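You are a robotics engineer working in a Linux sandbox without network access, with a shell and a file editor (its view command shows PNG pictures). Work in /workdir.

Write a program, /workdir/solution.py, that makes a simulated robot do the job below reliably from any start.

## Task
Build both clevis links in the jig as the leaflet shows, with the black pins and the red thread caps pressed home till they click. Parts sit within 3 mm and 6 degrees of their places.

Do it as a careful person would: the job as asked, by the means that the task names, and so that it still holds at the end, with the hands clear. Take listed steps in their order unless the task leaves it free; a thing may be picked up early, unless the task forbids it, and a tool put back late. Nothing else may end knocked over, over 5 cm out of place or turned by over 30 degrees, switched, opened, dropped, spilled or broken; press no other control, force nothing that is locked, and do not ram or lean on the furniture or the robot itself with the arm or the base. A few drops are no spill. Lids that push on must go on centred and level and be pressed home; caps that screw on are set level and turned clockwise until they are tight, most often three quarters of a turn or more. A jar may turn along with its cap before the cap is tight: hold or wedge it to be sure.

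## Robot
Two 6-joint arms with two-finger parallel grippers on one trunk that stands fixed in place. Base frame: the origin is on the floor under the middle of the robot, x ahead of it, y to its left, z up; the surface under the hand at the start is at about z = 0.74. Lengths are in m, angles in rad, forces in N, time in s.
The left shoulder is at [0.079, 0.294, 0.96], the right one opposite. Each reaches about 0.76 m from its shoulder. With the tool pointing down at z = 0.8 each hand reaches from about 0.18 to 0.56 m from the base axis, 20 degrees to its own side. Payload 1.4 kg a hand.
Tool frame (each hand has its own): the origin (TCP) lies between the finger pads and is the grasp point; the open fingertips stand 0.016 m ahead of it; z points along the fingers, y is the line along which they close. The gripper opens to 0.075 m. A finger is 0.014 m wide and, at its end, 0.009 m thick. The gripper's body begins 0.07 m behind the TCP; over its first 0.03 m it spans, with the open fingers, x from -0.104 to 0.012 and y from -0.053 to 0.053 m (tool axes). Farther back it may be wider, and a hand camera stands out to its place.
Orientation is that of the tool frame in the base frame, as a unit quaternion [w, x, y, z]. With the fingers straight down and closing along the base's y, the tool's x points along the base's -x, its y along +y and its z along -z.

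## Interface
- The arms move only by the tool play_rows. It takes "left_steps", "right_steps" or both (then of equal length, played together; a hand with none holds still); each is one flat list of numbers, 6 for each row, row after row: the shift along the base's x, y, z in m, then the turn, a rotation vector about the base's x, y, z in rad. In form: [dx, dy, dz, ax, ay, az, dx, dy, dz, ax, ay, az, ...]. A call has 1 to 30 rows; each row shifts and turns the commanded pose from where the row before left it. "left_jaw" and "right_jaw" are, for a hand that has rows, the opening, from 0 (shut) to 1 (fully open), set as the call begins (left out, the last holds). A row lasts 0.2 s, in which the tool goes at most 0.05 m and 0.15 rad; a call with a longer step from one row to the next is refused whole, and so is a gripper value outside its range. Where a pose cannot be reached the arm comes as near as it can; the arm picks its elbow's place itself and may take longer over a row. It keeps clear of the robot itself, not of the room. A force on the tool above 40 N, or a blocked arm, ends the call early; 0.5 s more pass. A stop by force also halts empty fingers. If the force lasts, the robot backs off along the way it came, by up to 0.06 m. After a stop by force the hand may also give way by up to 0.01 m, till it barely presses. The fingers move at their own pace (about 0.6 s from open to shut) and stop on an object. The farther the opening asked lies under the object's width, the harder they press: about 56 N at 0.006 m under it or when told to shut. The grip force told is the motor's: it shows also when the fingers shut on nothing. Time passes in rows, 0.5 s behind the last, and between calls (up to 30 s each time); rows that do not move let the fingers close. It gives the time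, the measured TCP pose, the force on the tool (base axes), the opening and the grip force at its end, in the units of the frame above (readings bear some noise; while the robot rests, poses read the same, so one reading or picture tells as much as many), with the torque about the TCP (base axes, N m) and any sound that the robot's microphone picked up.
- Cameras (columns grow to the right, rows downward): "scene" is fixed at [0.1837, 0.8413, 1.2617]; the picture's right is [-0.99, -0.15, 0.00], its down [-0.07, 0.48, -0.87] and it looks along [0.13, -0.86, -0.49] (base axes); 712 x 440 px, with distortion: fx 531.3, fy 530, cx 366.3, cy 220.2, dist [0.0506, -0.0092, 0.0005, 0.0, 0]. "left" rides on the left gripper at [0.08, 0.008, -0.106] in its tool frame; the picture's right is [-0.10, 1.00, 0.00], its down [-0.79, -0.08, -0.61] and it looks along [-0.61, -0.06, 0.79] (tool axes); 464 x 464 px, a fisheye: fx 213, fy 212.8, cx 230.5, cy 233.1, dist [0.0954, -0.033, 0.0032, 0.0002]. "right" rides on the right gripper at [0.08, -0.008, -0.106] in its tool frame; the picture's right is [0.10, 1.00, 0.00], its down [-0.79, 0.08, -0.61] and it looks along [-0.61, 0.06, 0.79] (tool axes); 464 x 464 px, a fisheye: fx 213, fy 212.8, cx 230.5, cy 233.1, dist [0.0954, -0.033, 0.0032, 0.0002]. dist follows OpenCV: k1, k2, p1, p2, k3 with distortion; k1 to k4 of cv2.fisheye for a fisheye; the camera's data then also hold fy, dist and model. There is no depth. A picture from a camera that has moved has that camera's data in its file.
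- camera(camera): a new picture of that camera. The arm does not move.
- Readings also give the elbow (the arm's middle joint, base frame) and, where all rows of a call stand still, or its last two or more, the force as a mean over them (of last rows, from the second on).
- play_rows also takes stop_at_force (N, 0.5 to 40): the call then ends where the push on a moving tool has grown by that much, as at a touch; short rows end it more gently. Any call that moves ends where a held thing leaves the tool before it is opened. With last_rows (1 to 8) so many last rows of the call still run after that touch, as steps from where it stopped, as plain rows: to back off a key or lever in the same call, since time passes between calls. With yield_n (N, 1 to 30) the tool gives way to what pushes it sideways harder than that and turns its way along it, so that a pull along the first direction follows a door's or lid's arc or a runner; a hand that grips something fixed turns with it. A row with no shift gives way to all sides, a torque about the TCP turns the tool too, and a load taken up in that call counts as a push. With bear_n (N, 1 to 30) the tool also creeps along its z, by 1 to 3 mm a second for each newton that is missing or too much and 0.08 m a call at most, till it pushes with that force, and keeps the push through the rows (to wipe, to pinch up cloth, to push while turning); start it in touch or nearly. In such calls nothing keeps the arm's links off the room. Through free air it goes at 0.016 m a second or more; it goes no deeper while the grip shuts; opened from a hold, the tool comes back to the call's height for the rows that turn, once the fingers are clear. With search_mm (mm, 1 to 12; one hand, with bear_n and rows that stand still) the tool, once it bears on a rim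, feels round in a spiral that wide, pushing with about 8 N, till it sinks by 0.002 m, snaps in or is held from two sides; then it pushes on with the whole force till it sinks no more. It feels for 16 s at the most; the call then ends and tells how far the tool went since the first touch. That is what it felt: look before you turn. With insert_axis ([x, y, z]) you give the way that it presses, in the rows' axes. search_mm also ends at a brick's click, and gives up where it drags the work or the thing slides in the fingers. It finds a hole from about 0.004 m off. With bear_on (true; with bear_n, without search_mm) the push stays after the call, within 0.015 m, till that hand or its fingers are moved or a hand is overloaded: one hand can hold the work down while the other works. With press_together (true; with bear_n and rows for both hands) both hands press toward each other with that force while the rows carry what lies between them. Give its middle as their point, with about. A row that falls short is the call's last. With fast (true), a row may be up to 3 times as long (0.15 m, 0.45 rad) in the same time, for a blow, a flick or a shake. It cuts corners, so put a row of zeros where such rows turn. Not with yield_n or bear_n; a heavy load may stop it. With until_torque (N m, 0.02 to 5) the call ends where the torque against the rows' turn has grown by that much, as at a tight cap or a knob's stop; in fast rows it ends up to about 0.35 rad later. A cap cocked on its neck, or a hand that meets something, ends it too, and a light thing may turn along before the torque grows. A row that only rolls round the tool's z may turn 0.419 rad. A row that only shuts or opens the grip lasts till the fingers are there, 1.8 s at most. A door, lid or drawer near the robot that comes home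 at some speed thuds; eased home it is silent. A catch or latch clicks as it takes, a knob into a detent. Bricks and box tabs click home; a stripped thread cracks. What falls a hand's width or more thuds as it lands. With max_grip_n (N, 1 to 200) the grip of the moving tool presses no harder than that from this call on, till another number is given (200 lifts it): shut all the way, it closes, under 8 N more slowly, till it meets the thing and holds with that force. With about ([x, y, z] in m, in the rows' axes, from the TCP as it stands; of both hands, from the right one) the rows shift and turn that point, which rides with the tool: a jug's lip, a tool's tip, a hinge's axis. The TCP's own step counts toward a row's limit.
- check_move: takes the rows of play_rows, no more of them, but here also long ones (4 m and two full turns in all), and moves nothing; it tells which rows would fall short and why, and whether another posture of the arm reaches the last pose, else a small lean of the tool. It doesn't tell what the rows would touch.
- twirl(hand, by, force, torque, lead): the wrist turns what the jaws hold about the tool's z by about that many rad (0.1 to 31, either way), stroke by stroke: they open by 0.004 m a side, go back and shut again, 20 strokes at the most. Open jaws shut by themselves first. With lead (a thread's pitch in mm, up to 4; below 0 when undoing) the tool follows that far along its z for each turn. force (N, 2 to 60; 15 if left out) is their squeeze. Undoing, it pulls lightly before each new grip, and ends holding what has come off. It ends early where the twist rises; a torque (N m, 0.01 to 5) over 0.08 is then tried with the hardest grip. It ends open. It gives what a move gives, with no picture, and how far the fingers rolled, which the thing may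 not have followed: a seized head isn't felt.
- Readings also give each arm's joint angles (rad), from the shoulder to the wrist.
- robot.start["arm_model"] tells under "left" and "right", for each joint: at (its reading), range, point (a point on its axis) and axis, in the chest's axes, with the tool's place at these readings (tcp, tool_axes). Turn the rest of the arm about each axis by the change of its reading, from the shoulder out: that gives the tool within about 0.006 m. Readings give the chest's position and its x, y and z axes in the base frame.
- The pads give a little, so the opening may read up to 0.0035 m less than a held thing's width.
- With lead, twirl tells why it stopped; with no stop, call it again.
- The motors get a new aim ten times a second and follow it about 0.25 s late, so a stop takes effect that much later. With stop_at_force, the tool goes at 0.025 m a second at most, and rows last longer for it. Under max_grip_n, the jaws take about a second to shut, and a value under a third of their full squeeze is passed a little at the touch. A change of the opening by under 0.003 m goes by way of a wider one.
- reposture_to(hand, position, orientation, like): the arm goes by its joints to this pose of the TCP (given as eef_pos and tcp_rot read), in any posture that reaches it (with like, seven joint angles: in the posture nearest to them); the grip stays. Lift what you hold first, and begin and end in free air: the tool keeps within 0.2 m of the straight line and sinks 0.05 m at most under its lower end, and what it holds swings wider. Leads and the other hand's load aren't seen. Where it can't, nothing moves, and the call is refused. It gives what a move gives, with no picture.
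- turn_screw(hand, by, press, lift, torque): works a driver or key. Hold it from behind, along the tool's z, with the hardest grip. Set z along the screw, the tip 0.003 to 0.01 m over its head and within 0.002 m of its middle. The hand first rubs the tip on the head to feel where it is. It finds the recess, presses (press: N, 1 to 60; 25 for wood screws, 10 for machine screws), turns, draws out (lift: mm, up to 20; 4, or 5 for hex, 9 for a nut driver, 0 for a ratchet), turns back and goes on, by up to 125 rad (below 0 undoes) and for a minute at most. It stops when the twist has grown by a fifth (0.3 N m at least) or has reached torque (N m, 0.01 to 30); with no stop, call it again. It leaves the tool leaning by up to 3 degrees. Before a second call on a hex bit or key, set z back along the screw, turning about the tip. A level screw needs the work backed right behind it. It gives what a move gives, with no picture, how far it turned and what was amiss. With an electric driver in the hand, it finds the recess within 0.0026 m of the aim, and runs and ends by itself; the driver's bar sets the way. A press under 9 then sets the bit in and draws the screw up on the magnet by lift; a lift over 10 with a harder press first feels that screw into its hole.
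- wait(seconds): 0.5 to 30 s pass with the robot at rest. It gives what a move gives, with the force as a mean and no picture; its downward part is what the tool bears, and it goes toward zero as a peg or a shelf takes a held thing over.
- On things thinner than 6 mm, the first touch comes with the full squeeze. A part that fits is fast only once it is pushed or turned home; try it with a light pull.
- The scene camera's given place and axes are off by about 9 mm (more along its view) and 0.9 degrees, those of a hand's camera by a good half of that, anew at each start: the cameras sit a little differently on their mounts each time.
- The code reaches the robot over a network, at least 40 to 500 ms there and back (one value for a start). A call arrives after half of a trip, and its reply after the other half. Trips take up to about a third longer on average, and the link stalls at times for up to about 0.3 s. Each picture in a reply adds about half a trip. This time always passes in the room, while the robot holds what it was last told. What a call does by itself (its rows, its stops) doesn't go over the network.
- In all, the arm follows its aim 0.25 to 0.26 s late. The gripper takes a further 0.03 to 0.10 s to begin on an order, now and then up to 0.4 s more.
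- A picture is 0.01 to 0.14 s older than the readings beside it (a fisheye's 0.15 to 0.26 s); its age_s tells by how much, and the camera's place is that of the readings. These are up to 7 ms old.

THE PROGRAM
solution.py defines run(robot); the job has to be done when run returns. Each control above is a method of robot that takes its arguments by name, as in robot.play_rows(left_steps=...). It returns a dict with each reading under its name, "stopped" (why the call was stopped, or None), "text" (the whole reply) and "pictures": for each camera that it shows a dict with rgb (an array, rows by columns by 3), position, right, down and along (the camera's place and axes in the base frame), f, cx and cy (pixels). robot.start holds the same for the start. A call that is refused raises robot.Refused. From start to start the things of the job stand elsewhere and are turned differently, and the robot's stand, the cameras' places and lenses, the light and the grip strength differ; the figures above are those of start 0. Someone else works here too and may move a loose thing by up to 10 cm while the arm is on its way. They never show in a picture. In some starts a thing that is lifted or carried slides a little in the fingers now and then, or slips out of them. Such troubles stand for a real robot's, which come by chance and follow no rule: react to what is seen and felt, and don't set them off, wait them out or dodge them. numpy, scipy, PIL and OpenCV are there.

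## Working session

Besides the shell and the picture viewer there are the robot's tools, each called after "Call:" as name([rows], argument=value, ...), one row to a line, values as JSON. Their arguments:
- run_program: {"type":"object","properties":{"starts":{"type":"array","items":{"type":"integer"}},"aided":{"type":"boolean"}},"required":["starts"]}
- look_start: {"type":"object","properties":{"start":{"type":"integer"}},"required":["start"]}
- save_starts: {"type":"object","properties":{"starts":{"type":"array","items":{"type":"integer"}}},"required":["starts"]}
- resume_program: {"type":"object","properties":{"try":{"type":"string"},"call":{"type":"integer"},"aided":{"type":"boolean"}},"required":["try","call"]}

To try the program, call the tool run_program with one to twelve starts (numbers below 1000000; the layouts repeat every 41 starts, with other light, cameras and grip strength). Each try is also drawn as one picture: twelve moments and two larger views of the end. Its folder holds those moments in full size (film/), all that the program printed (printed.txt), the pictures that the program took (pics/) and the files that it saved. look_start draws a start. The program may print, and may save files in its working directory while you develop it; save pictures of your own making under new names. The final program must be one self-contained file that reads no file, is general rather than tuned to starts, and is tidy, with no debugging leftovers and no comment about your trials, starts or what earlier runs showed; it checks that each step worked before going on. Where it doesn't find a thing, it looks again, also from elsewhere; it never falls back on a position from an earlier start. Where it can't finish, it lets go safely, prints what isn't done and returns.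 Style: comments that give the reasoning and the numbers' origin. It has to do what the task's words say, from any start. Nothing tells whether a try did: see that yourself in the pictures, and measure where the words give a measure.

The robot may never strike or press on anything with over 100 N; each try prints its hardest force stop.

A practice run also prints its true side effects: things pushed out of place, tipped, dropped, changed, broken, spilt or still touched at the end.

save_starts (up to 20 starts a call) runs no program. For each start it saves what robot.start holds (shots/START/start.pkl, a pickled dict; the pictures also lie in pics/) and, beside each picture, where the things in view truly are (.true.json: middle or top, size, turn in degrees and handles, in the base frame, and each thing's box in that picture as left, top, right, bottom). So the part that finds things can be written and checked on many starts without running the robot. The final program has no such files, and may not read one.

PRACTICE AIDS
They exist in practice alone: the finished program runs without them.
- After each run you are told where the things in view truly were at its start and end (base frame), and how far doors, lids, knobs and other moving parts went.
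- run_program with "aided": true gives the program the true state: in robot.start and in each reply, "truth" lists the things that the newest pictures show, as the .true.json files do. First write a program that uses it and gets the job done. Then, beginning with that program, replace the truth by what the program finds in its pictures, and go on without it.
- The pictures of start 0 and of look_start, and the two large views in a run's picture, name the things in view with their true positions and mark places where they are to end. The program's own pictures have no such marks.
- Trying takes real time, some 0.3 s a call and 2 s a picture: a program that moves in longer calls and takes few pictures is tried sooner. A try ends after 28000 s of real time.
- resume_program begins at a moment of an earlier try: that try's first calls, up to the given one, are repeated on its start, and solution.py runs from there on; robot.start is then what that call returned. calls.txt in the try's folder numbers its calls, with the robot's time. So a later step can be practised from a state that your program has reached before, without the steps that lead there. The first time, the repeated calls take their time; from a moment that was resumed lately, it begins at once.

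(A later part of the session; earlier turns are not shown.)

```bash
cd /workdir && cat src/50_scene.py src/55_find.py
```

```text
# ---------------------------------------------------------------- the first look round

# Tool poses for the left hand (x, y, z, yaw, tilt) and its opening; the right hand mirrors them.
# Together they show the whole table within reach, and the jig with the wrist in many postures.
SURVEY = [(0.29, 0.32, 0.92, 0, -15, 0.02), (0.46, 0.31, 0.92, 0, 15, 0.075), (0.36, 0.24, 0.90, -85, 0, 0.075),
          (0.36, 0.10, 0.87, -100, 0, 0.02), (0.46, 0.12, 0.92, -20, 20, 0.075), (0.34, 0.04, 0.87, 30, -5, 0.02),
          (0.31, 0.14, 0.90, -10, -15, 0.02)]
PARKING = (0.29, 0.33, 1.08, 5, 25)


def own_side(hand, x, y, z, yaw, tilt):
    side = -MIRROR[hand]
    return pose((x, side * y, z), tool_axes(side * yaw * DEG, tilt * DEG))


def find_seat(hand, views):
    """The camera's true place on the hand, from the fingers' outlines at several openings."""
    mount = camera_mount(hand)
    # The given place is off by some 5 mm, more along the view, and by half a degree.
    T, cov = inv(mount), spread((5, 5, 9), 0.6, mount[:3, :3], mount[:3, 3])
    for view in views:
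        view.T, view.screens = np.eye(4), []
        found = fit(view, finger_outlines(view.width), T, cov, trials=3000)
        if found.match > 0.7:
            T, cov = found.T, found.cov + spread(0.1, 0.05)
    return inv(T), spread(0.3, 0.6, about=T[:3, 3])


def plain_sight(view, things=()):
    """A mask of the pixels that show neither the robot nor one of these things, given as (shape, pose)."""
    hidden = silhouette(view, gripper(view.width), view.tool)
    hidden[np.flatnonzero(hidden[:, 231])[0] + 10:] = 1
    coarse = np.dstack(np.indices(hidden.shape)[::-1])[2::4, 2::4]
    behind = SLAB.hides(view.T[:3, 3], view.T[:3, 3] + view.ray(coarse.reshape(-1, 2)), 3 * MM)
    hidden |= cv2.resize(np.uint8(behind).reshape(coarse.shape[:2]), hidden.shape[::-1])
    hidden = cv2.dilate(hidden, np.ones((5, 5), np.uint8))
    for shape, T in things:
        hidden |= silhouette(view, shape, T)
    frame = view.inside(np.dstack(np.indices(hidden.shape)[::-1]), 10)
    return np.uint8(frame & (cv2.dilate(hidden, np.ones((5, 5), np.uint8)) == 0))


def top_view(views, images, masks, points):
    """The mean of the images at these points of the room, near cameras counting most; 0 where none sees."""
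    total, weights = 0, 1e-3
    for view, image, mask in zip(views, images, masks):
        uv, ray = view.project(points), points - view.T[:3, 3]
        weight = sample(mask, uv, cv2.INTER_NEAREST) * (0.1 / (ray * ray).sum(-1)) ** 4
        total, weights = total + weight * sample(image, uv), weights + weight
    return (total / weights).astype(np.float32)


def rough_jig(views):
    """The jig's pose but for a half turn: where a dark oblong of its size lies on the bright table."""
    cell = 0.004
    xs, ys = np.arange(0.14, 0.70, cell), np.arange(-0.42, 0.46, cell)
    points = grid(xs, ys, TABLE + PLATE[2] * MM)
    dark = top_view(views, [np.clip(4 - view.rgb.mean(-1) / 30, -1, 1) for view in views],
                    [plain_sight(view) for view in views], points)
    best = (-1, None)
    local = grid(np.arange(-42, 43) * cell, np.arange(-42, 43) * cell, 0)
    for yaw in np.arange(-90, 90, 3) * DEG:
        beyond = (np.abs(local @ rot(2, yaw))[..., :2] - PLATE[:2] * MM).max(-1)
        inner, outer = (-0.02 < beyond) & (beyond < 0), (0 < beyond) & (beyond < 0.016)
        score = cv2.filter2D(dark, -1, inner / inner.sum() - outer / outer.sum(), borderType=cv2.BORDER_CONSTANT)
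        i = np.unravel_index(score.argmax(), score.shape)
        best = max(best, (score[i], pose(points[i], rot(2, yaw))), key=lambda entry: entry[0])
    return best[1]


def table_colour(views):
    """The colour of the bare table, which fills most of these pictures' upper halves."""
    pixels = np.vstack([view.rgb[40:200:4, 110:350:4].reshape(-1, 3) for view in views])
    grey = pixels.mean(1)
    return np.median(pixels[(grey > np.percentile(grey, 60)) & (grey <= np.percentile(grey, 90))], axis=0)


def place_view(calibration, view):
    view.T = calibration.camera(view.hand, view.q)
    view.tool, view.jig = calibration.tool(view.hand, view.q), None
    view.screens = [(gripper(view.width + 2 * MM), view.tool, MM), (SLAB, np.eye(4), 3 * MM)]


def sight_jig(calibration, view, screens=(), learn=True):
    """Fit the jig in a picture; if it shows well, the calibration may learn from it.
    view.jig is then the jig's pose as this picture has it, else None."""
    _, J, scatter = calibration.expect(view.hand, view.q)
    place_view(calibration, view)
    cov = J @ calibration.cov @ J.T + 3 * scatter
    found = fit(view, JIG, calibration.jig(), cov, screens,
                trials=4000 if np.trace(cov[:3, :3]) > 1e-4 else 500)
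    if found.match > 0.65 and found.length > (350 if np.trace(cov[:3, :3]) > 1e-4 else 150):
        seen = inv(view.T) @ found.T
        if learn:
            calibration.update(view.hand, view.q, seen, found.cov)
            place_view(calibration, view)
        view.jig = view.T @ seen
    return found


def sight_slab(calibration, views):
    """The jig alone leaves it open by a centimetre where it stands from the robot; the slab's edge settles that."""
    sightings = []
    for view in views:
        place_view(calibration, view)
        view.screens = view.screens[:1]
        found = fit(view, SLAB_RIM, np.eye(4), spread((8, 0, 0.5), (0, 0, 0.8), about=view.T[:3, 3]))
        if found.match > 0.7 and found.length > 100:
            points = act(inv(view.T) @ found.T, Outline(view, SLAB_RIM, found.T).P)
            sightings += [(found.match, view, points[i * len(points) // 5]) for i in (1, 4)]
    for _, view, ray in sorted(sightings, key=lambda entry: -entry[0]):
        calibration.graze(view.hand, view.q, ray)


def calibrate(calibration, views):
    for hand in HANDS:
        calibration.set_seat(hand, *find_seat(hand, [view for view in views if view.hand == hand]))
    for view in views:
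        place_view(calibration, view)
    T = rough_jig(views)
    # The nearest pictures tell which way round the jig lies: its two nests differ in length.
    views = sorted(views, key=lambda view: np.linalg.norm(view.T[:3, 3] - T[:3, 3]))
    turns = [T, T @ pose(R=rot(2, np.pi))]
    votes = [sum(fit(view, JIG, turn, spread(8, 2), trials=4000).match for view in views[:3]) for turn in turns]
    T = turns[np.argmax(votes)]
    calibration.set_jig(T)
    sightings = {hand: 0 for hand in HANDS}
    for view in views:
        sight_jig(calibration, view)
        sightings[view.hand] += view.jig is not None
    sight_slab(calibration, views)
    for view in views:
        place_view(calibration, view)
    return min(sightings.values()) >= 3


# ---------------------------------------------------------------- finding the loose parts

def resting(height, tilt=0, axis=1):
    return pose((0, 0, height * MM), rot(axis, tilt * DEG))


# The ways a part can rest on the table, the usual one first. A pin may also lean with its head on a ledge.
RESTS = {"blue": [resting(4.5)], "green": [resting(4.5)], "fork": [resting(11.9), resting(12.3, 90, 0)],
         "bush": [resting(5.5), resting(5.5, 180), resting(8.5, 73)],
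         "pin": [resting(21.5), resting(7.6, 82), resting(12, 67), resting(21.5, 180)],
         "cap": [resting(8.2, 90), resting(11), resting(11, 180)]}
# What stands out by its colour, seen from above: its height, and stretches of x with their half-widths (mm).
PATCHES = {"blue": (5, [(-62, 62, 9)]), "green": (5, [(-50, 50, 9)]), "fork": (14, [(-20, 0, 12), (10, 33, 6)]),
           "bush": (8, [(0, 0, 9.5)]), "pin": (35, [(0, 0, 9)]), "cap": (12, [(0, 0, 9.5)]),
           "rack": (12, [(0, 52, 22)])}
PATCH_MIDDLE = {"pin": (0, 0, 14.5 * MM), "fork": (20 * MM, 0, 0)}      # elsewhere it is the origin
DULL = ("fork", "pin")      # the kinds that have no colour of their own
CELL = 0.002
TABLE_AREA = ((0.168, 0.80), (-0.50, 0.50))
TABLE_AXES = np.arange(0.17, 0.95, 0.005), np.arange(-0.7, 0.7, 0.005)


def around(point, reach):
    """A window of the table; a part that was moved may lie a little under the slab."""
    return [(max(value - reach, low - 0.05), min(value + reach, high + 0.05))
            for value, (low, high) in zip(point, TABLE_AREA)]


def likeness(view, kind, jig=None):
    """How much each pixel looks like a kind of thing (-1 to 1). Ratios of colours ignore shadows.
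    With the jig's pose, forks and pins are told from its plate too."""
    red, green, blue = np.moveaxis(np.log(np.maximum(cv2.GaussianBlur(view.rgb, (0, 0), 0.7), 0) + 15), -1, 0)
    warm, leafy, light = red - blue, green - (red + blue) / 2, (red + green + blue) / 3 - np.float32(np.log(195))
    tests = {"blue": [(-warm - 0.5) / 0.15], "green": [(leafy - 0.2) / 0.1], "cap": [(red - green - 0.5) / 0.15],
             "bush": [(warm - 0.25) / 0.12, (0.55 - red + green) / 0.1], "rack": [(warm - 0.2) / 0.1],
             "pin": [(-light - 0.7) / 0.2, (0.4 - np.abs(warm + 0.1)) / 0.1, (0.2 - leafy) / 0.1],
             "fork": [(-warm - 0.1) / 0.09, (warm + 0.5) / 0.1, (light + 1.0) / 0.2],
             "table": [np.clip((warm + 0.08) / 0.2, -0.6, 0.6)]}[kind]
    if jig is not None:
        # The jig's plate is about as blue as a fork and as dark as a pin; there they show by being lighter and darker.
        plate = silhouette(view, JIG, jig)
        inner = cv2.erode(plate, np.ones((7, 7), np.uint8)) > 0
        if inner.any():
            ground = np.uint8(np.clip(80 * np.where(inner, light, np.median(light[inner])) + 210, 0, 255))
            lighter = light - (cv2.medianBlur(ground, 51) - 210.0) / 80
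            contrast = (lighter - 0.25) / 0.1 if kind == "fork" else (-lighter - 0.25) / 0.1
            rim = cv2.dilate(plate, np.ones((7, 7), np.uint8)) > 0
            tests[0] = np.where(inner, contrast, np.where(rim, np.minimum(tests[0], contrast), tests[0]))
            tests[0][cv2.dilate(silhouette(view, FITTINGS, jig), np.ones((3, 3), np.uint8)) > 0] = 0
    return np.clip(np.min(tests, 0), -1, 1).astype(np.float32)


def patch_kernel(kind, yaw):
    """Averages the colour score over a part's patch, less its mean in a band round it."""
    reach = 60 if kind == "rack" else 46 if kind in ("blue", "green", "fork") else 13
    axis = np.arange(-reach, reach + 1) * CELL / MM
    x, y, _ = np.moveaxis(grid(axis, axis, 0) @ rot(2, yaw), -1, 0)
    y = np.maximum(np.abs(y) - 63, 0) if kind == "rack" else y
    beyond = np.min([np.hypot(x - np.clip(x, a, b), y) - half for a, b, half in PATCHES[kind][1]], 0)
    inner, outer = beyond < 0, (beyond > 6) & (beyond < 13)
    return (inner / inner.sum() - outer / outer.sum()) / 2


def patches(kind, views, masks, window, jig=None, height=None):
    """Scores and poses (at the patch's height) of the spots that have a kind's colour and size, best first."""
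    points = grid(*(np.arange(a, b, CELL) for a, b in window), TABLE + (height or PATCHES[kind][0]) * MM)
    seen = top_view(views, (likeness(view, kind, jig) for view in views), masks, points)
    yaws = {"fork": np.arange(0, 360, 12), "blue": np.arange(0, 180, 6), "green": np.arange(0, 180, 6),
            "rack": np.arange(0, 180, 5)}.get(kind, np.zeros(1)) * DEG
    scores = np.array([cv2.filter2D(seen, -1, patch_kernel(kind, yaw), borderType=cv2.BORDER_CONSTANT) for yaw in yaws])
    best = scores.max(0)
    peaks = np.argwhere((best > 0.3) & (best == cv2.dilate(best, np.ones((11, 11), np.uint8))))
    found = [(best[i, j], pose(points[i, j], rot(2, yaws[scores[:, i, j].argmax()]))) for i, j in peaks]
    return sorted(found, key=lambda entry: -entry[0])[:12]


def is_upright(kind, T):
    """Whether a round part stands on one of its ends, so that its turn does not show."""
    return kind in ROUND and abs(T[2, 2]) > 0.9


def on_table(kind, T, shift, turn, lift=0.1):
    """The covariance of a part that rests on something level. A lying pin may lean on a ledge,
    and so may a fork that has fallen onto something."""
    leans = kind == "pin" and not is_upright(kind, T) or kind == "fork" and T[2, 3] > TABLE + 17 * MM
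    tilt = 6 if leans else 0.7
    return spread((shift, shift, lift + 2 * leans), (tilt, tilt, 0 if is_upright(kind, T) else turn), T[:3, :3].T,
                  PATCH_MIDDLE.get(kind, (0, 0, 0)))


def clear_views(views, masks, point, count):
    """The nearest views that show a point and what is round it."""
    rings = point + lathe([(0.012, 0), (0.028, 0)], n=8)
    ranked = []
    for view, mask in zip(views, masks):
        shown = sample(mask, view.project(rings)[None])[0]
        if shown[:8].mean() > 0.6:
            ranked.append((np.linalg.norm(view.T[:3, 3] - point) / shown.mean() ** 2, view))
    return [view for _, view in sorted(ranked, key=lambda entry: entry[0])[:count]]


def fit_all(views, shape, T, cov, screens=(), trials=600):
    """One pose from several pictures; each picture's own place is good to about a millimetre."""
    fits = []
    for view in views:
        fits.append(fit(view, shape, T, cov, screens, trials))
        if fits[-1].match < 0.45:
            break
        T, cov, trials = fits[-1].T, fits[-1].cov + spread((1.5, 1.5, 0), 0.3, T[:3, :3].T), 400
    return Fit(T, cov, np.mean([f.match for f in fits]), fits[0].length, np.mean([f.support for f in fits]))


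def convincing(kind, found, colour):
    """colour, match and support each run from 0 to 1; the limits lie between the sums of parts and of clutter."""
    return colour + found.match + found.support > {"pin": 1.9, "fork": 1.6, "cap": 1.9}.get(kind, 1.7)


def identify(kind, views, spot, floors, screens):
    """Try the ways in which a part could rest so that its patch lies at the spot; return the best fit."""
    best, merit = Fit(spot, None), 0
    mark = PATCH_MIDDLE.get(kind, (0, 0, 0))
    shift, trials = (6, 4000) if kind == "fork" else (4, 500)
    for rest in RESTS[kind]:
        even = is_upright(kind, rest) or kind in NESTS
        for floor, yaw in product(floors, [0] if even else [0, 180] if kind == "fork" else range(0, 360, 30)):
            T = pose((0, 0, floor), spot[:3, :3] @ rot(2, yaw * DEG)) @ rest
            # The patch was placed at a guessed height; it truly lies somewhere along that line of sight.
            T[:2, 3] += views[0].on_level(views[0].project(spot[:3, 3]), act(T, mark)[2])[:2] - act(T, mark)[:2]
            found = fit_all(views, SHAPES[kind], T, on_table(kind, T, shift, 10), screens, trials)
            # An unusual way of lying has to fit clearly better.
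            worth = found.match + found.support - (0 if rest is RESTS[kind][0] else 0.15)
            if worth > merit:
                best, merit = found, worth
        if merit > (1.1 if kind == "fork" else 1.5):
            break
    return best


def find_walls(table):
    """A map of heights for the leaflet at the back and a wall at the side, from the map of how much the
    table's colour shows; both are bluer than it."""
    cell, (xs, ys) = 0.005, TABLE_AXES
    points = grid(xs, ys, TABLE)
    x, y, _ = np.moveaxis(grid(*(MAP_CORNER[i] + np.arange(MAP_SIZE[i]) * MM for i in (0, 1)), 0), -1, 0)
    heights = np.zeros(MAP_SIZE, np.float32)
    for side in (1, -1):
        across = table[(xs > 0.3) & (xs < 0.6)].mean(0)[::side]
        drop = np.convolve(across, np.repeat([-1 / 6, 1 / 6], 6), "same") * (ys > 0.42) * (ys < 0.66)
        if drop.max() > 0.25:
            heights[side * y > ys[drop.argmax()] - 0.01] = 2
    # The leaflet is 0.42 m wide and leans back by some 25 degrees; 22 are allowed for.
    best, local = (0, 0, None), grid(np.arange(-36, 37) * cell, np.arange(-50, 51) * cell, 0)
    for yaw in np.arange(-40, 41, 2) * DEG:
        depth, along, _ = np.moveaxis(local @ rot(2, yaw), -1, 0)
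        board = (np.abs(along) < 0.21) & (depth > 0) & (depth < 0.06)
        round_it = (np.abs(along) < 0.24) & (np.abs(depth) < 0.06) & ~board
        score = cv2.filter2D(table, -1, round_it / round_it.sum() - board / board.sum()) * (xs > 0.45)[:, None]
        i = np.unravel_index(score.argmax(), score.shape)
        best = max(best, (score[i], yaw, points[i]), key=lambda entry: entry[0])
    score, yaw, foot = best
    if score > 0.1:
        depth, along, _ = np.moveaxis((np.dstack([x, y, 0 * x]) - foot) @ rot(2, yaw), -1, 0)
        board = (np.abs(along) < 0.225) & (depth > -0.01)
        heights[board] = np.maximum(heights[board], TABLE + np.minimum(2.5 * (depth[board] + 0.01), 0.25))
    return heights


class Part:
    def __init__(self, kind, T):
        self.kind, self.T, self.shape = kind, T, SHAPES[kind]
        self.seen_in = None                 # the picture that last showed it
        self.way_out = np.zeros(3)          # if it is stuck halfway in its seat, the shift that frees it
        self.failures = 0
        self.sure = 0.0                     # how much speaks for a cap's being this way round

    def turn_round(self):
        self.T, self.sure = self.T @ pose(R=rot(0, np.pi)), abs(self.sure)

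    def middle(self):
        return act(self.T, PATCH_MIDDLE.get(self.kind, (0, 0, 0)))

    def floor(self):
        return act(self.T, np.vstack(self.shape.corners))[:, 2].min()

    def core(self):
        """Points along the part's middle, about a centimetre apart."""
        ends = {"blue": (-60, 60), "green": (-48, 48), "fork": (0, 50), "pin": (-16, 14.5)}.get(self.kind, (0, 0))
        axis = UP if self.kind == "pin" else (1, 0, 0)
        return act(self.T, np.outer(np.linspace(*ends, round((ends[1] - ends[0]) / 10) + 1) * MM, axis))

    def covers(self, points, margin):
        return np.linalg.norm(self.core()[:, None, :2] - np.reshape(points, (-1, 3))[:, :2], axis=-1).min() < margin


class World:
    """What is known of the things on the table. Poses of seated parts are kept in the jig's frame."""

    def __init__(self, calibration, views):
        self.calibration, self.loose, self.seated, self.rack = calibration, [], {}, None
        self.hints = {kind: [] for kind in SHAPES}      # (weight, point): where a missing part may be
        self.misses = []                                # (point, camera's place): where a part did not show from
        self.find_rack(views, [plain_sight(view, self.fixed()) for view in views], TABLE_AREA)
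        table = top_view(views, (likeness(view, "table") for view in views),
                         (plain_sight(view, self.fixed()) for view in views), grid(*TABLE_AXES, TABLE))
        # A median over 55 mm wipes the loose parts out of this map.
        self.table = cv2.medianBlur(np.uint8(128 + 127 * table), 11) / 127 - 1
        self.walls = find_walls(self.table)

    def find_rack(self, views, masks, window):
        for _, spot in patches("rack", views, masks, window)[:2]:
            near = clear_views(views, masks, spot[:3, 3], 3)
            turns = raised(spot, TABLE - spot[2, 3]) @ np.array([np.eye(4), pose((0.052, 0, 0), rot(2, np.pi))])
            fits = [fit_all(near, RACK, T, spread((6, 6, 0.4), (0.3, 0.3, 3))) for T in turns if near]
            found = max(fits, key=lambda found: found.support, default=None)
            if found and found.match > 0.7 and found.length > 200:
                self.rack = found.T
                return

    def track_rack(self, view, mask, window):
        """The rack is loose too, and may have been moved."""
        if self.rack is None or np.linalg.norm(self.rack[:2, 3] - np.mean(window, 1)) > 0.17:
            return
        found = fit(view, RACK, self.rack, spread((4, 4, 0.4), (0.3, 0.3, 1.5)))
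        say("rack m%.2f l%d" % (found.match, found.length), fmt(step_between(self.rack, found.T)))  #dbg
        if found.match > 0.65 and found.length > 150:
            self.rack = found.T
        else:
            self.find_rack([view], [mask], around(self.rack[:3, 3], 0.25))

    def fixed(self):
        jig = self.calibration.jig()
        return ([(JIG, jig)] + [(part.shape, jig @ part.T) for part in self.seated.values()]
                + [(RACK, self.rack)] * (self.rack is not None))

    def parts(self, kind):
        return [part for part in self.loose if part.kind == kind]

    def beside(self, parts, margin):
        """The loose parts of other kinds that come within the margin of these."""
        return [other for other in self.loose
                if any(other.kind != part.kind and other.covers(part.core(), margin) for part in parts)]

    def fallen_on(self, parts):
        """The pins that have toppled onto these parts, or against them."""
        return [pin for pin in self.beside(parts, 0.014) if pin.kind == "pin" and not is_upright("pin", pin.T)]

    def glaring(self, point, eyes):
        """For cameras at these places: whether a part at this point has failed to show from within 25 degrees
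        of there. Seen against the light, a bush's flange shines white."""
        sights = np.reshape([spot - eye for spot, eye in self.misses if np.linalg.norm(spot - point) < 0.03], (-1, 3))
        return (unit(point - eyes) @ unit(sights).T > np.cos(25 * DEG)).any(-1)

    def things(self, *without):
        return self.fixed() + [(part.shape, part.T) for part in self.loose if part not in without]

    def room(self, *without):
        return Room(self.things(*without), self.walls)

    def notice(self, views, window=TABLE_AREA, dropped=None):
        """Bring the list of loose parts up to date with what these pictures show of a window of the table.
        Forks and pins hardly stand out from the jig, so only a kind that was dropped is looked for on it."""
        jig = self.calibration.jig()
        hiding = [(part.shape, jig @ part.T) for part in self.seated.values()]
        plain = [plain_sight(view, hiding) for view in views]
        if len(views) == 1:
            self.track_rack(views[0], plain[0], window)
        off_jig, off_rack = ([plain_sight(view, things) for view in views]
                             for things in (hiding + self.fixed()[:1], self.fixed()[1:]))
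        screens = [(shape, T, 0) for shape, T in self.fixed()[1:]]
        for part in list(self.loose):
            self.track(part, views, plain, window, screens)
        for kind in SHAPES:
            on_jig_too = kind == dropped or kind not in DULL
            masks = off_rack if kind == "bush" else plain if on_jig_too else off_jig
            self.discover(kind, views, masks, window, screens, jig if kind in DULL and on_jig_too else None)
        for cap in self.parts("cap"):
            if cap.seen_in in views:
                self.orient(cap)

    def discover(self, kind, views, masks, window, screens, jig):
        """Note the parts of one kind that these pictures show anew."""
        # A pin's head is 35 mm high if it stands, and 10 mm if it lies.
        spots = [spot for height in ((None, 10) if kind == "pin" else (None,))
                 for spot in patches(kind, views, masks, window, jig, height)]
        # What topples or drops may come to lie on the jig, the rack or a bar.
        bars = [(part.shape, part.T) for part in self.loose if part.kind in NESTS and kind not in NESTS]
        floors = Room(self.fixed() + bars, self.walls).tight if spots else None
        for score, spot in spots:
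            point, fresh = spot[:3, 3], [part for part in self.loose if part.seen_in in views]
            if sum(part.kind == kind for part in [*fresh, *self.seated.values()]) == (1 if kind in NESTS else 4):
                return
            near = clear_views(views, masks, point, 2)
            if not near or self.walls[tuple(cells(point))] > 0 or self.explained(spot, near[0], fresh):
                continue
            under = np.unique(floors[tuple(cells(point + lathe([(0, 0), (0.012, 0)], n=8)).T)].round(3))
            found = identify(kind, near, spot, under[:2], screens)
            on_jig = kind in DULL and (np.abs(act(inv(self.calibration.jig()), point)[:2]) < PLATE[:2] * MM).all()
            say("spot", kind, spot[:3, 3] / MM, "c%.2f m%.2f s%.2f" % (score, found.match, found.support), on_jig)  #dbg
            if convincing(kind, found, 0.45 if on_jig else score):
                self.add(Part(kind, found.T), near[0])
            elif len(views) > 1:
                self.hints[kind].append((score + found.match, point))

    def in_cradle(self, cap):
        return self.rack is not None and any(
            np.linalg.norm((self.rack @ cradle - cap.T)[:3, 3]) < 0.009 for cradle in CRADLES)

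    def orient(self, cap):
        """A cap's outline is much the same either way round. In the rack its opening faces the block. Elsewhere
        the end that shows is the open one if its middle is darker than its rim by more than a fifth."""
        view = cap.seen_in
        toward = unit(view.T[:3, 3] - cap.T[:3, 3]) @ cap.T[:3, 2]
        if self.in_cradle(cap):
            cap.sure = -9 * cap.T[:3, 2] @ self.rack[:3, 0]
        elif abs(toward) > 0.35:
            rings = [view.project(act(cap.T, lathe([(r, np.sign(toward) * 10.85)], n=12) * MM)) for r in (3, 7)]
            middle, rim = np.median(sample(view.rgb, rings)[..., 0], axis=1) + 10
            cap.sure -= np.sign(toward) * np.clip((np.log(rim / middle) - 0.23) / 0.1, -1, 1)
        say("orient", cap.T[:3, 3], cap.sure, toward, self.in_cradle(cap))  #dbg
        if cap.sure < 0:
            cap.turn_round()

    @staticmethod
    def explained(spot, view, parts):
        """Whether a patch belongs to one of these parts."""
        return any(part.shape.hides((inv(part.T) @ view.T)[:3, 3], act(inv(part.T), spot[None, :3, 3]), 3 * MM)[0]
                   for part in parts)

    def track(self, part, views, masks, window, screens):
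        middle = part.middle()
        near = clear_views(views, masks, middle, 2)
        if not near or not all(a < value < b for value, (a, b) in zip(middle, window)):
            return
        others = [(other.shape, other.T, 0) for other in self.loose if other is not part and other.covers(middle, 0.08)]
        found = fit_all(near, part.shape, part.T, on_table(part.kind, part.T, 4, 5), screens + others)
        points = np.array([middle]) + lathe([(0.006, 0)], n=8) if part.kind in ROUND else part.core()
        colour = np.mean(sample(likeness(near[0], part.kind), near[0].project(points)[None]))
        if convincing(part.kind, found, 0.5 + 0.35 * colour):
            part.T, part.seen_in = found.T, near[0]
        elif colour < -0.8 and not any(shape.hides((inv(T) @ near[0].T)[:3, 3], act(inv(T), middle[None]))[0]
                                       for shape, T, _ in screens + others):
            self.loose.remove(part)

    def add(self, part, view):
        """A part that shows where another was thought to lie takes its place, unless that one is seated."""
        same = [other for other in self.loose if other.covers(part.core(), 0.012) and other.kind == part.kind]
        in_jig = act(inv(self.calibration.jig()), part.middle())
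        if not (any(other.seen_in is view for other in same)
                or any(other.covers(in_jig, 0.013) and other.kind == part.kind for other in self.seated.values())):
            part.seen_in, part.failures = view, max([other.failures for other in same], default=0)
            part.way_out = same[0].way_out if same else part.way_out
            self.loose = [other for other in self.loose if other not in same] + [part]
```

```bash
cd /workdir && cat src/60_plan.py
```

```text
# ---------------------------------------------------------------- choosing grips

def skin(shape):
    """Points all over a shape, about 2 mm apart or closer."""
    points = []
    for corners in shape.corners:
        for a, b, c in corners[ConvexHull(corners).simplices]:
            a, b, c = sorted((a, b, c), key=lambda p: np.linalg.norm(p - (a + b + c) / 3))
            for u in np.linspace(0, 1, int(np.linalg.norm(c - a) / 0.002) + 2):
                count = int(np.linalg.norm(b - a) * (1 - u) / 0.002) + 2
                points.extend(np.linspace(a + u * (c - a), b + u * (c - b), count))
    points = np.array(points)
    return points[np.unique(np.rint(points / 0.001), axis=0, return_index=True)[1]]


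class Grips:
    """Tool poses G in a part's frame, with the part's width between the pads and how little they are liked.
    Each may also be had after any of the turns, which leave the part looking the same."""

    def __init__(self, entries, turns):
        self.G, self.width, self.cost = (np.array(column) for column in zip(*entries))
        self.turns = turns


def grip(point, yaw, roll, tilt, pad, width, cost):
    """The part's point lies at pad = (x, z) in the tool frame; sizes in mm, angles in degrees."""
    R = rot(2, yaw * DEG) @ rot(0, roll * DEG) @ tool_axes(0, tilt * DEG)
    return pose((point - R @ (pad[0], 0, pad[1])) * MM, R), width * MM, cost


def near_tip(tilt, depth, deepest=np.inf):
    """A spot on the pad that lies `depth` above its lowest corner when it is tilted so.
    Tilted far back, the finger's heel is lower still; that stays within `deepest` under the spot."""
    down = np.array([np.sin(tilt * DEG), np.cos(tilt * DEG)])
    corner = np.array([np.clip(tilt / 30, -1, 1) * 6, 16])
    level = max(np.max([(7, 16), (-7, 16)] @ down) - depth, (-33.5, 4.5) @ down - max(depth, deepest))
    return corner + down * (level - corner @ down)


TILTS = (-45, -35, -25, -15, 0, 10, 20, 30, 38, 45, 50)


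def bar_grips(kind):
    """Across the bar's shank, or across one of its eyes."""
    eye = NESTS[kind][1]
    # Leaning sideways, the pads hold a flat bar by its edges only.
    for tilt, roll in product(TILTS, (0, -7, 7, -13, 13)):
        for x in (0, -eye / 2, eye / 2):
            pad = near_tip(tilt, 3.4 - abs(roll) / 6, 0)
            yield grip((x, 0, 0), 0, roll, tilt, pad, 17.5, 0.3 * (x != 0) + abs(roll) / 8)
        for yaw, end, shift in product((-35, -25, 25, 35), (1, -1), (0, 3)):
            pad = near_tip(tilt, 3.4 - abs(roll) / 5, 0) + (shift, 0)
            yield grip((end * eye, 0, 0), yaw, roll, tilt, pad, 25.2, 1.5 + abs(roll) / 8 + shift / 10)


def fork_grips():
    """By the sides of its back or its ears, by its two ends, by its flats, or by its stud."""
    for tilt, yaw in product(TILTS, (0, 180)):
        yield grip((21, 0, 2), yaw, 0, tilt, near_tip(tilt, 7, 9), 24.5, 0)
        yield grip((3, 0, 2), yaw, 0, tilt, near_tip(tilt, 7, 9), 24.5, 1.5)
        yield grip((22.65, 0, 0), yaw + 90, 0, tilt, near_tip(tilt, 7, 10.5), 69.8, 1)
        yield grip((21, 0, 0), yaw, 90, tilt, near_tip(tilt, 5, 10.5), 23.8, 0)
        for roll, x in product(range(-80, 91, 10), (45, 49, 54)):
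            depth = 3.3 if 25 < abs(roll) < 45 else 5       # rolled, the lower finger nears the table
            yield grip((x, 0, 0), yaw, roll, tilt, near_tip(tilt, depth, 10.5), 11.5, 0.8 + (x - 45) / 40)


def round_grips(kind):
    """Across a bush's flange or body, a pin's head or shank, or a cap, at any tilt to its axis; a cap also endwise."""
    tilts = (10, 20, 30, 38, 44, 50, 55, 60, 68, 78, 90, 105, 120, 135, 150, 165)
    for tilt in (0, *(side * tilt for tilt in tilts for side in (1, -1)), 180):
        if kind == "bush":
            # The nearer the fingertips it is held, the deeper it can be led into the bar.
            yield grip((0, 0, 4.8), 0, 0, tilt, near_tip(tilt, 4.2, 9) if -45 < tilt <= 20 else (0, 11.8), 20, 0)
            if -45 < tilt < 0:
                yield grip((0, 0, 4.8), 0, 0, tilt, near_tip(tilt, 2.7), 20, 1.5)
            from_below = np.clip(wrap((tilt + 180) * DEG) / DEG, -45, 45)
            yield grip((0, 0, -3), 0, 0, tilt, near_tip(from_below, 3), 14.8, 1)
        elif kind == "pin":
            yield grip((0, 0, 16.5 if abs(tilt) <= 60 else 14.5), 0, 0, tilt, (0, 11.5), 17.4, 0)
            for z in (-3, -13):
                yield grip((0, 0, z), 0, 0, tilt, (0, 12.5), 9.8, 2)
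        else:
            for z, pad in product((0, 4, 7), (11.8, 13, 14.3, 15.6)):
                yield grip((0, 0, z), 0, 0, tilt, (0, pad), 16.5, abs(z - 3) / 30 + (pad - 11.8) / 3)
    if kind == "cap":
        for roll, tilt in product((90, -90), (0, 20, 40)):
            yield grip((0, 0, 0), 0, roll, tilt, near_tip(tilt, 4.5), 21.7, 0.5)


def usable_grips(kind):
    """Those grips in which the pads meet the part only where they are meant to."""
    points, kept = skin(SHAPES[kind]), []
    for G, width, cost in bar_grips(kind) if kind in NESTS else round_grips(kind) if kind in ROUND else fork_grips():
        x, y, z = act(inv(G), points).T / MM
        between = (z < 16.5) & (x < 7.3) & (x > np.where(z > 5, -7.5, -34))
        leaning = abs(G[2, 1]) * 9 if kind in NESTS else 0
        if between.any() and np.abs(y[between]).max() < width / MM / 2 + 0.4 + leaning / 2:
            kept.append((G, width, cost))
    angles = np.arange(0, 360, 10 if kind in ROUND else 180) * DEG
    return Grips(kept, pose(R=rot(0 if kind == "fork" else 2, angles)))


def rough_grips(part):
    """Pinches from any side, the jaws wide enough to come down round the part. It turns as they shut."""
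    entries, tilts, widths = [], (-35, -28, -15, 0, 25, 45), (22, 37, 52, 66)
    for point, yaw, tilt, width in product(part.core(), range(-130, 131, 10), tilts, widths):
        height, off_middle = (point[2] - part.floor()) / MM, np.linalg.norm(point - part.middle()) / MM
        G, width, cost = grip(point / MM, yaw, 0, tilt, near_tip(tilt, min(0.65 * height, 7), 0.8 * height),
                              width, width / 40 + off_middle / 30)
        entries.append((inv(part.T) @ G, width, cost))
    return Grips(entries, np.eye(4)[None])


GRIPS = {kind: usable_grips(kind) for kind in SHAPES}
HOVER = pose((0, 0, -0.035))        # from here the camera sees a part whole, ahead of the fingertips


def spare(kind, T):
    """How much wider than a part at T the jaws open; a pin that stands must not even be brushed."""
    return 0.016 if kind == "pin" and is_upright(kind, T) else 0.008


def lifted(T):
    """Where the hand first takes a part that it has gripped at T: up, and near the slab also away from it."""
    return pose(np.multiply.outer(np.clip((0.23 - T[..., 0, 3]) / 2, 0, 0.015), (1, 0, 0))) @ raised(T, 0.021)


def pose_costs(calibration, room, hand, T, opening):
    """What speaks against each of these tool poses: infinite where it cannot be had."""
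    q, slack = calibration.joints(hand, T)
    slack = np.minimum(slack, 2.75 - q[:, 2])       # folded more, the hand meets its own arm
    cost = np.where(slack > 0.03, 3 * np.maximum(0.3 - slack, 0), np.inf)
    ok = np.isfinite(cost)
    T, q, opening = T[ok], q[ok], (opening + np.zeros(len(T)))[ok]
    tips, body = fingers(T, opening), act(T, BODY)
    to_robot = gap_to_robot(hand, T, q, opening) / MM
    tight, near, wide, by_pins = (room.gap(*pair) / MM for pair in (
        (room.tight, tips), (room.near, tips), (room.wide, body), (room.by_pins, tips)))
    to_walls = np.minimum(room.gap(room.walls, body), room.gap(room.walls, tips)) / MM
    # With the camera behind the slab's edge, the hand would have to work blind.
    eye, pad = np.moveaxis(act(T, (EYE, PAD)), -2, 0)
    sight = eye + (pad - eye) * np.clip((eye[:, 2:] - SLAB_EDGE[1]) / (eye - pad)[:, 2:], 0, 1)
    cost[ok] += 2.5 * np.clip((SLAB_EDGE[0] - sight[:, 0]) / 0.012 + 1, 0, 1)
    # The arm is soft, so where there is no other way it may be let graze something.
    grazing = np.min([(to_robot - 2) / 5, (tight - 0.3) / 1.5, (wide - 2) / 3], 0)
    cost[ok] += np.select([grazing > 0, grazing > -1], [0, 8], np.inf) + (
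        np.clip(1.5 - to_robot / 8, 0, 1.5) + np.clip(-near / 4, 0, 0.8) + 0.5 * np.clip(1 - wide / 12, 0, 1)
        + np.clip(-by_pins / 8, 0, 1.2) + np.clip(-to_walls / 3, 0, 30))
    return cost


def grip_costs(world, room, hand, kind, way, grips, picking):
    """For each grip: the least cost of holding a part along these poses, to be picked up or let go at the
    last one, and the turn of the part that gives it."""
    held = grips.turns @ grips.G[:, None]
    T = way[-1] @ held
    lean, roll = np.arccos(np.clip(-T[..., 2, 2], -1, 1)) / DEG, np.arcsin(np.abs(T[..., 2, 1]).clip(0, 1)) / DEG
    base = np.where(lean < 63, 0.02 * np.maximum(lean - 8, 0) + 0.02 * roll, np.inf)
    worst, shut = np.zeros(base.shape), grips.width[:, None] + np.zeros_like(base)
    wide = shut + spare(kind, way[-1])
    if picking:
        on_the_way = [(T @ HOVER, wide), (lifted(T), shut + 0.003)]
        base += 2.5 * world.glaring(way[-1][:3, 3], act(T @ HOVER, [EYE])[..., 0, :])
    else:
        on_the_way = [(W @ held, shut) for W in way[:-1]] + [(raised(T, 0.02), wide)]
    for P, opening in [(T, wide), (T, shut + 0.003)] + on_the_way:
        ok = np.isfinite(base + worst)
        if ok.any():
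            worst[ok] = np.maximum(worst[ok], pose_costs(world.calibration, room, hand, P[ok], opening[ok]))
    return (base + worst).min(1), grips.turns[(base + worst).argmin(1)]


def levelled(kind, T):
    """A round part's frame, spun so that its y is level: the listed grips then include level ones."""
    if kind not in ROUND:
        return T
    y = unit(np.cross(UP, T[:3, 2])) if not is_upright(kind, T) else unit(np.cross(T[:3, 2], (1, 0, 0)))
    return pose(T[:3, 3], np.c_[np.cross(y, T[:3, 2]), y, T[:3, 2]])


# Heights over the plate (mm) of the seated parts' origins, and where a cap's middle lies on its fork.
BAR_HEIGHT, FORK_HEIGHT = SADDLE + 4.5, 11.9
BUSH_HEIGHT, PIN_HEIGHT, CAP_ALONG = SADDLE + 9 - 4.1, 2 * FORK_HEIGHT - 8.2, 48.5
# From the first look down to where it is let go: shifts (mm) of a part from its seat, in its own frame.
APPROACH = {"blue": [(0, 0, 16), (0, 0, 1)], "green": [(0, 0, 16), (0, 0, 1)], "bush": [(-22, 0, 17), (0, 0, 6)],
            "fork": [(43, 0, 9), (43, 0, 0)], "pin": [(16, 0, 37), (0, 0, 2)], "cap": [(-3, 0, 27), (0, 0, 0)]}


def seat_pose(kind, nest, end):
    """Where a part belongs, in the jig's frame; end is +1 or -1 for the two ends of a nest."""
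    x, hole, _ = NESTS[nest]
    outward = rot(2, (end or 1) * np.pi / 2)
    if kind == "cap":
        return pose(np.multiply((x, end * (hole + CAP_ALONG), FORK_HEIGHT), MM), outward @ rot(1, np.pi / 2))
    height = {"bush": BUSH_HEIGHT, "fork": FORK_HEIGHT, "pin": PIN_HEIGHT}.get(kind, BAR_HEIGHT)
    return pose(np.multiply((x, end * hole, height), MM), outward)


class Place:
    """Somewhere to bring a part: its poses on the way in. seat is (kind, nest, end), or None for a put-down."""

    def __init__(self, way, seat=None, cost=0.0):
        self.way, self.seat, self.cost = way, seat, cost


def seat_place(world, seat):
    T = world.calibration.jig() @ seat_pose(*seat)
    return Place([T @ pose(np.multiply(shift, MM)) for shift in APPROACH[seat[0]]], seat)


def obstacles(world, seats, margin=0.018):
    """The loose parts in the way to these seats, or in that of the fingers that push a fork or a cap home."""
    way = []
    for kind, nest, end in seats:
        T = world.calibration.jig() @ seat_pose(kind, nest, end)
        outward, length = world.calibration.jig()[:3, 1] * end, {"fork": 70, "cap": 60}.get(kind, 1)
        way += [Part(kind, pose(outward * far * MM) @ T).core() for far in range(0, length, 10)]
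    return [part for part in world.loose if part.failures < 5 and part.covers(np.vstack(way), margin)]


def stopovers(world, room, kind, rests=None):
    """Free spots where a part could be put down, in each way it can rest, to be gripped afresh."""
    table = cv2.resize(np.uint8(world.table > 0.15), None, fx=5, fy=5, interpolation=cv2.INTER_NEAREST)
    corner = np.rint((np.array([axis[0] for axis in TABLE_AXES]) - MAP_CORNER) / MM)
    table = cv2.warpAffine(table, np.array([[1, 0, corner[1]], [0, 1, corner[0]]]), MAP_SIZE[::-1])
    free = table & (room.tight < TABLE + MM) & (room.walls == 0)
    elbow_room = cv2.distanceTransform(np.uint8(free), cv2.DIST_L2, 3) * MM
    spots, places = grid(np.arange(0.24, 0.6, 0.01), np.arange(-0.36, 0.37, 0.01), TABLE).reshape(-1, 3), []
    for rest, dislike in rests or PUT_DOWN[kind]:
        for yaw in [0] if rests or is_upright(kind, rest) else np.arange(0, 180 if kind in NESTS else 360, 30) * DEG:
            core = Part(kind, pose(R=rot(2, yaw)) @ rest).core()
            space = elbow_room[tuple(np.moveaxis(cells(spots[:, None] + core), -1, 0))].min(1)
            for wish in ((0.42, 0), (0.38, 0.22), (0.38, -0.22), (0.5, 0.05)):
                merit = np.minimum(space, 0.045) * 5 - np.linalg.norm(spots[:, :2] - wish, axis=1) - 9 * (space < 0.028)
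                T = pose(spots[merit.argmax()], rot(2, yaw)) @ rest
                if merit.max() > -1 and not any(np.abs(T - place.way[-1]).max() < 0.03 for place in places):
                    places.append(Place([raised(T, 0.015), T], cost=dislike))
    if kind == "cap" and world.rack is not None and not rests:
        for T in world.rack @ np.array(CRADLES):
            if room.tight[tuple(cells(T[:3, 3]))] < T[2, 3]:
                places.append(Place([raised(T, 0.015), levelled(kind, T)], cost=2.5))
    return places


# How a part may be put down, and the cost of that: round things may roll off, a standing pin may topple.
PUT_DOWN = {"blue": [(resting(4.5), 2)], "green": [(resting(4.5), 2)], "fork": [(resting(11.9), 2)],
            "bush": [(resting(5.5), 2), (resting(9.6, 85), 5)], "pin": [(resting(21.5), 4), (resting(7.6, 82), 4)],
            "cap": [(resting(11), 4), (resting(11, 180), 4), (resting(8.2, 90), 5)]}


CHANCE = np.random.default_rng(0)


class Planner:
    """Finds the hand and grip that bring a part to its seat, if need be by way of one or two put-downs."""

    def __init__(self, world, kind):
        self.world, self.kind, self.grips, self.room = world, kind, GRIPS[kind], world.room()

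    def costs(self, way, picking, room=None, grips=None):
        """Costs and turns, each by hand and grip."""
        both = [grip_costs(self.world, room or self.room, hand, self.kind, way, grips or self.grips, picking)
                for hand in HANDS]
        return np.array([cost for cost, _ in both]), np.array([turn for _, turn in both])

    def onward(self, places, goal_costs, room):
        """For each stopover, the cost of getting from there to the goal."""
        take = np.array([self.costs(place.way[-1:], True, room)[0] for place in places]) + self.grips.cost
        put = np.array([self.costs(place.way, False, room)[0] for place in places])
        direct = (take + goal_costs).min((1, 2)) + [place.cost for place in places]
        twice = (take + (put + direct[:, None, None]).min(0)).min((1, 2)) + [place.cost for place in places]
        return np.minimum(direct, twice), put

    def hindrances(self, part, seat):
        """The loose parts whose going would give the hand much more room at this part or at its seat."""
        way = seat_place(self.world, seat).way

        def cost(*gone):
            room = self.world.room(part, *gone)
            return self.costs([part.T], True, room)[0].min() + self.costs(way, False, room)[0].min()

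        now, spots = cost(), np.vstack([part.core(), way[0][:3, 3]])
        return [other for other in self.world.loose
                if other is not part and other.covers(spots, 0.16) and cost(other) < now - 4]

    def shift(self, part, goal):
        """A move that takes a part which lies badly to a free spot in a rough grip; None if there is none."""
        grips, room = rough_grips(part), self.world.room(part)
        shutting = [room.gap(room.tight, fingers(part.T @ grips.G, share * grips.width)) for share in (0.1, 0.4, 0.7)]
        take = self.costs([part.T], True, self.room, grips)[0] + grips.cost
        take += np.where(np.min(shutting, 0) > 0, 0, np.inf) + min(part.failures, 3) * CHANCE.random(take.shape) / 2
        rest, moves = pose((0, 0, part.T[2, 3] - part.floor()), part.T[:3, :3]), []
        for place in stopovers(self.world, self.room, self.kind, [(rest, 0)]):
            total = take + self.costs(place.way, False, room, grips)[0] + np.linalg.norm(place.way[-1] - part.T)
            h, j = np.unravel_index(total.argmin(), total.shape)
            moves.append(Move(part, HANDS[h], grips.G[j], grips.width[j], place, np.eye(4), goal, total[h, j],
                              rough=True))
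        return min((move for move in moves if move.cost < 8), key=lambda move: move.cost, default=None)

    def choose(self, parts, seats, active, aside=False):
        """The next move, or None if there is none. With aside, it only takes a part to a free spot."""
        if not parts:
            return None
        for part in parts:
            part.T = levelled(self.kind, part.T)
        goals = [seat_place(self.world, seat) for seat in seats]
        rooms = [self.world.room(part) for part in parts]
        takes = [self.costs([part.T], True, room) for part, room in zip(parts, rooms)]
        extra = self.grips.cost + np.array([[0.3 * (hand != active)] for hand in HANDS])
        # After failures chance has a say, so that the same grip is not tried over and over.
        takes = [(cost + extra + min(part.failures, 3) * CHANCE.random(cost.shape), turn)
                 for part, (cost, turn) in zip(parts, takes)]
        # From a hand that leans far, a bush and a pin are better gripped afresh: the one has only its thin flange
        # to be held by, and the other is seen from so low that its place over the hole hardly shows.
        tilt = np.arctan2(-self.grips.G[:, 2, 0], -self.grips.G[:, 2, 2]) / DEG
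        steep = {"bush": np.abs(tilt), "pin": np.maximum(tilt, -tilt - 25)}.get(self.kind, 0)
        # A fork that is held by its two ends spins in the grip, and cannot be led in between its rails.
        puts = [self.costs(goal.way, False)[0] + np.clip((steep - 25) / 2, 0, 7) + 7 * (self.grips.width > 0.05)
                for goal in goals]
        table = np.array([[(take + put).min() for put in puts] for take, _ in takes])
        barred = np.array([[not aside and any(other is not part for other in obstacles(self.world, [seat]))
                            for seat in seats] for part in parts])
        # By the near nest the hand has least room, and its back hangs over the far one; so the near one comes first.
        # Parts that are hard to get at come last, when the others are out of the way.
        far = np.array([seat[1] == "blue" for seat in seats])
        hard = [min(take.min(), 30) / 4 + 2 * part.failures for part, (take, _) in zip(parts, takes)]
        worth = np.minimum(table, 9) + 50 * barred + 3 * far + np.outer(hard, 1 - 0.3 * far)
        for i, k in sorted(zip(*linear_sum_assignment(worth)), key=lambda pair: worth[pair]):
            if barred[i, k]:
                break
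            (take, turn), total, place = takes[i], takes[i][0] + (np.inf if aside else puts[k]), goals[k]
            awkward = take.min() > 6 - 1.5 * parts[i].failures and not parts[i].way_out.any()
            move = awkward and not is_upright(self.kind, parts[i].T) and self.shift(parts[i], goals[k])
            if move:
                return move
            if total.min() > 4.5 and np.isfinite(take.min()):
                places = stopovers(self.world, self.room if aside else rooms[i], self.kind)
                for stop, rest, put in zip(places, *self.onward(places, puts[k], rooms[i])):
                    rest = min(rest, 20) if aside else rest
                    if (take + put + rest).min() < total.min():
                        total, place = take + put + rest, stop
            h, j = np.unravel_index(total.argmin(), total.shape)
            if np.isfinite(total[h, j]):
                G, width = turn[h, j] @ self.grips.G[j], self.grips.width[j]
                _, turns = self.costs(place.way, False, rooms[i], Grips([(G, width, 0)], self.grips.turns))
                return Move(parts[i], HANDS[h], G, width, place, turns[h, 0], goals[k], total[h, j])


class Move:
    """G is the tool's pose in the part's frame; place is where it goes now, goal its seat."""

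    def __init__(self, part, hand, G, width, place, turn, goal, cost, rough=False):
        self.part, self.hand, self.G, self.width, self.rough = part, hand, G, width, rough
        self.place, self.turn, self.goal, self.cost = place, turn, goal, cost
```

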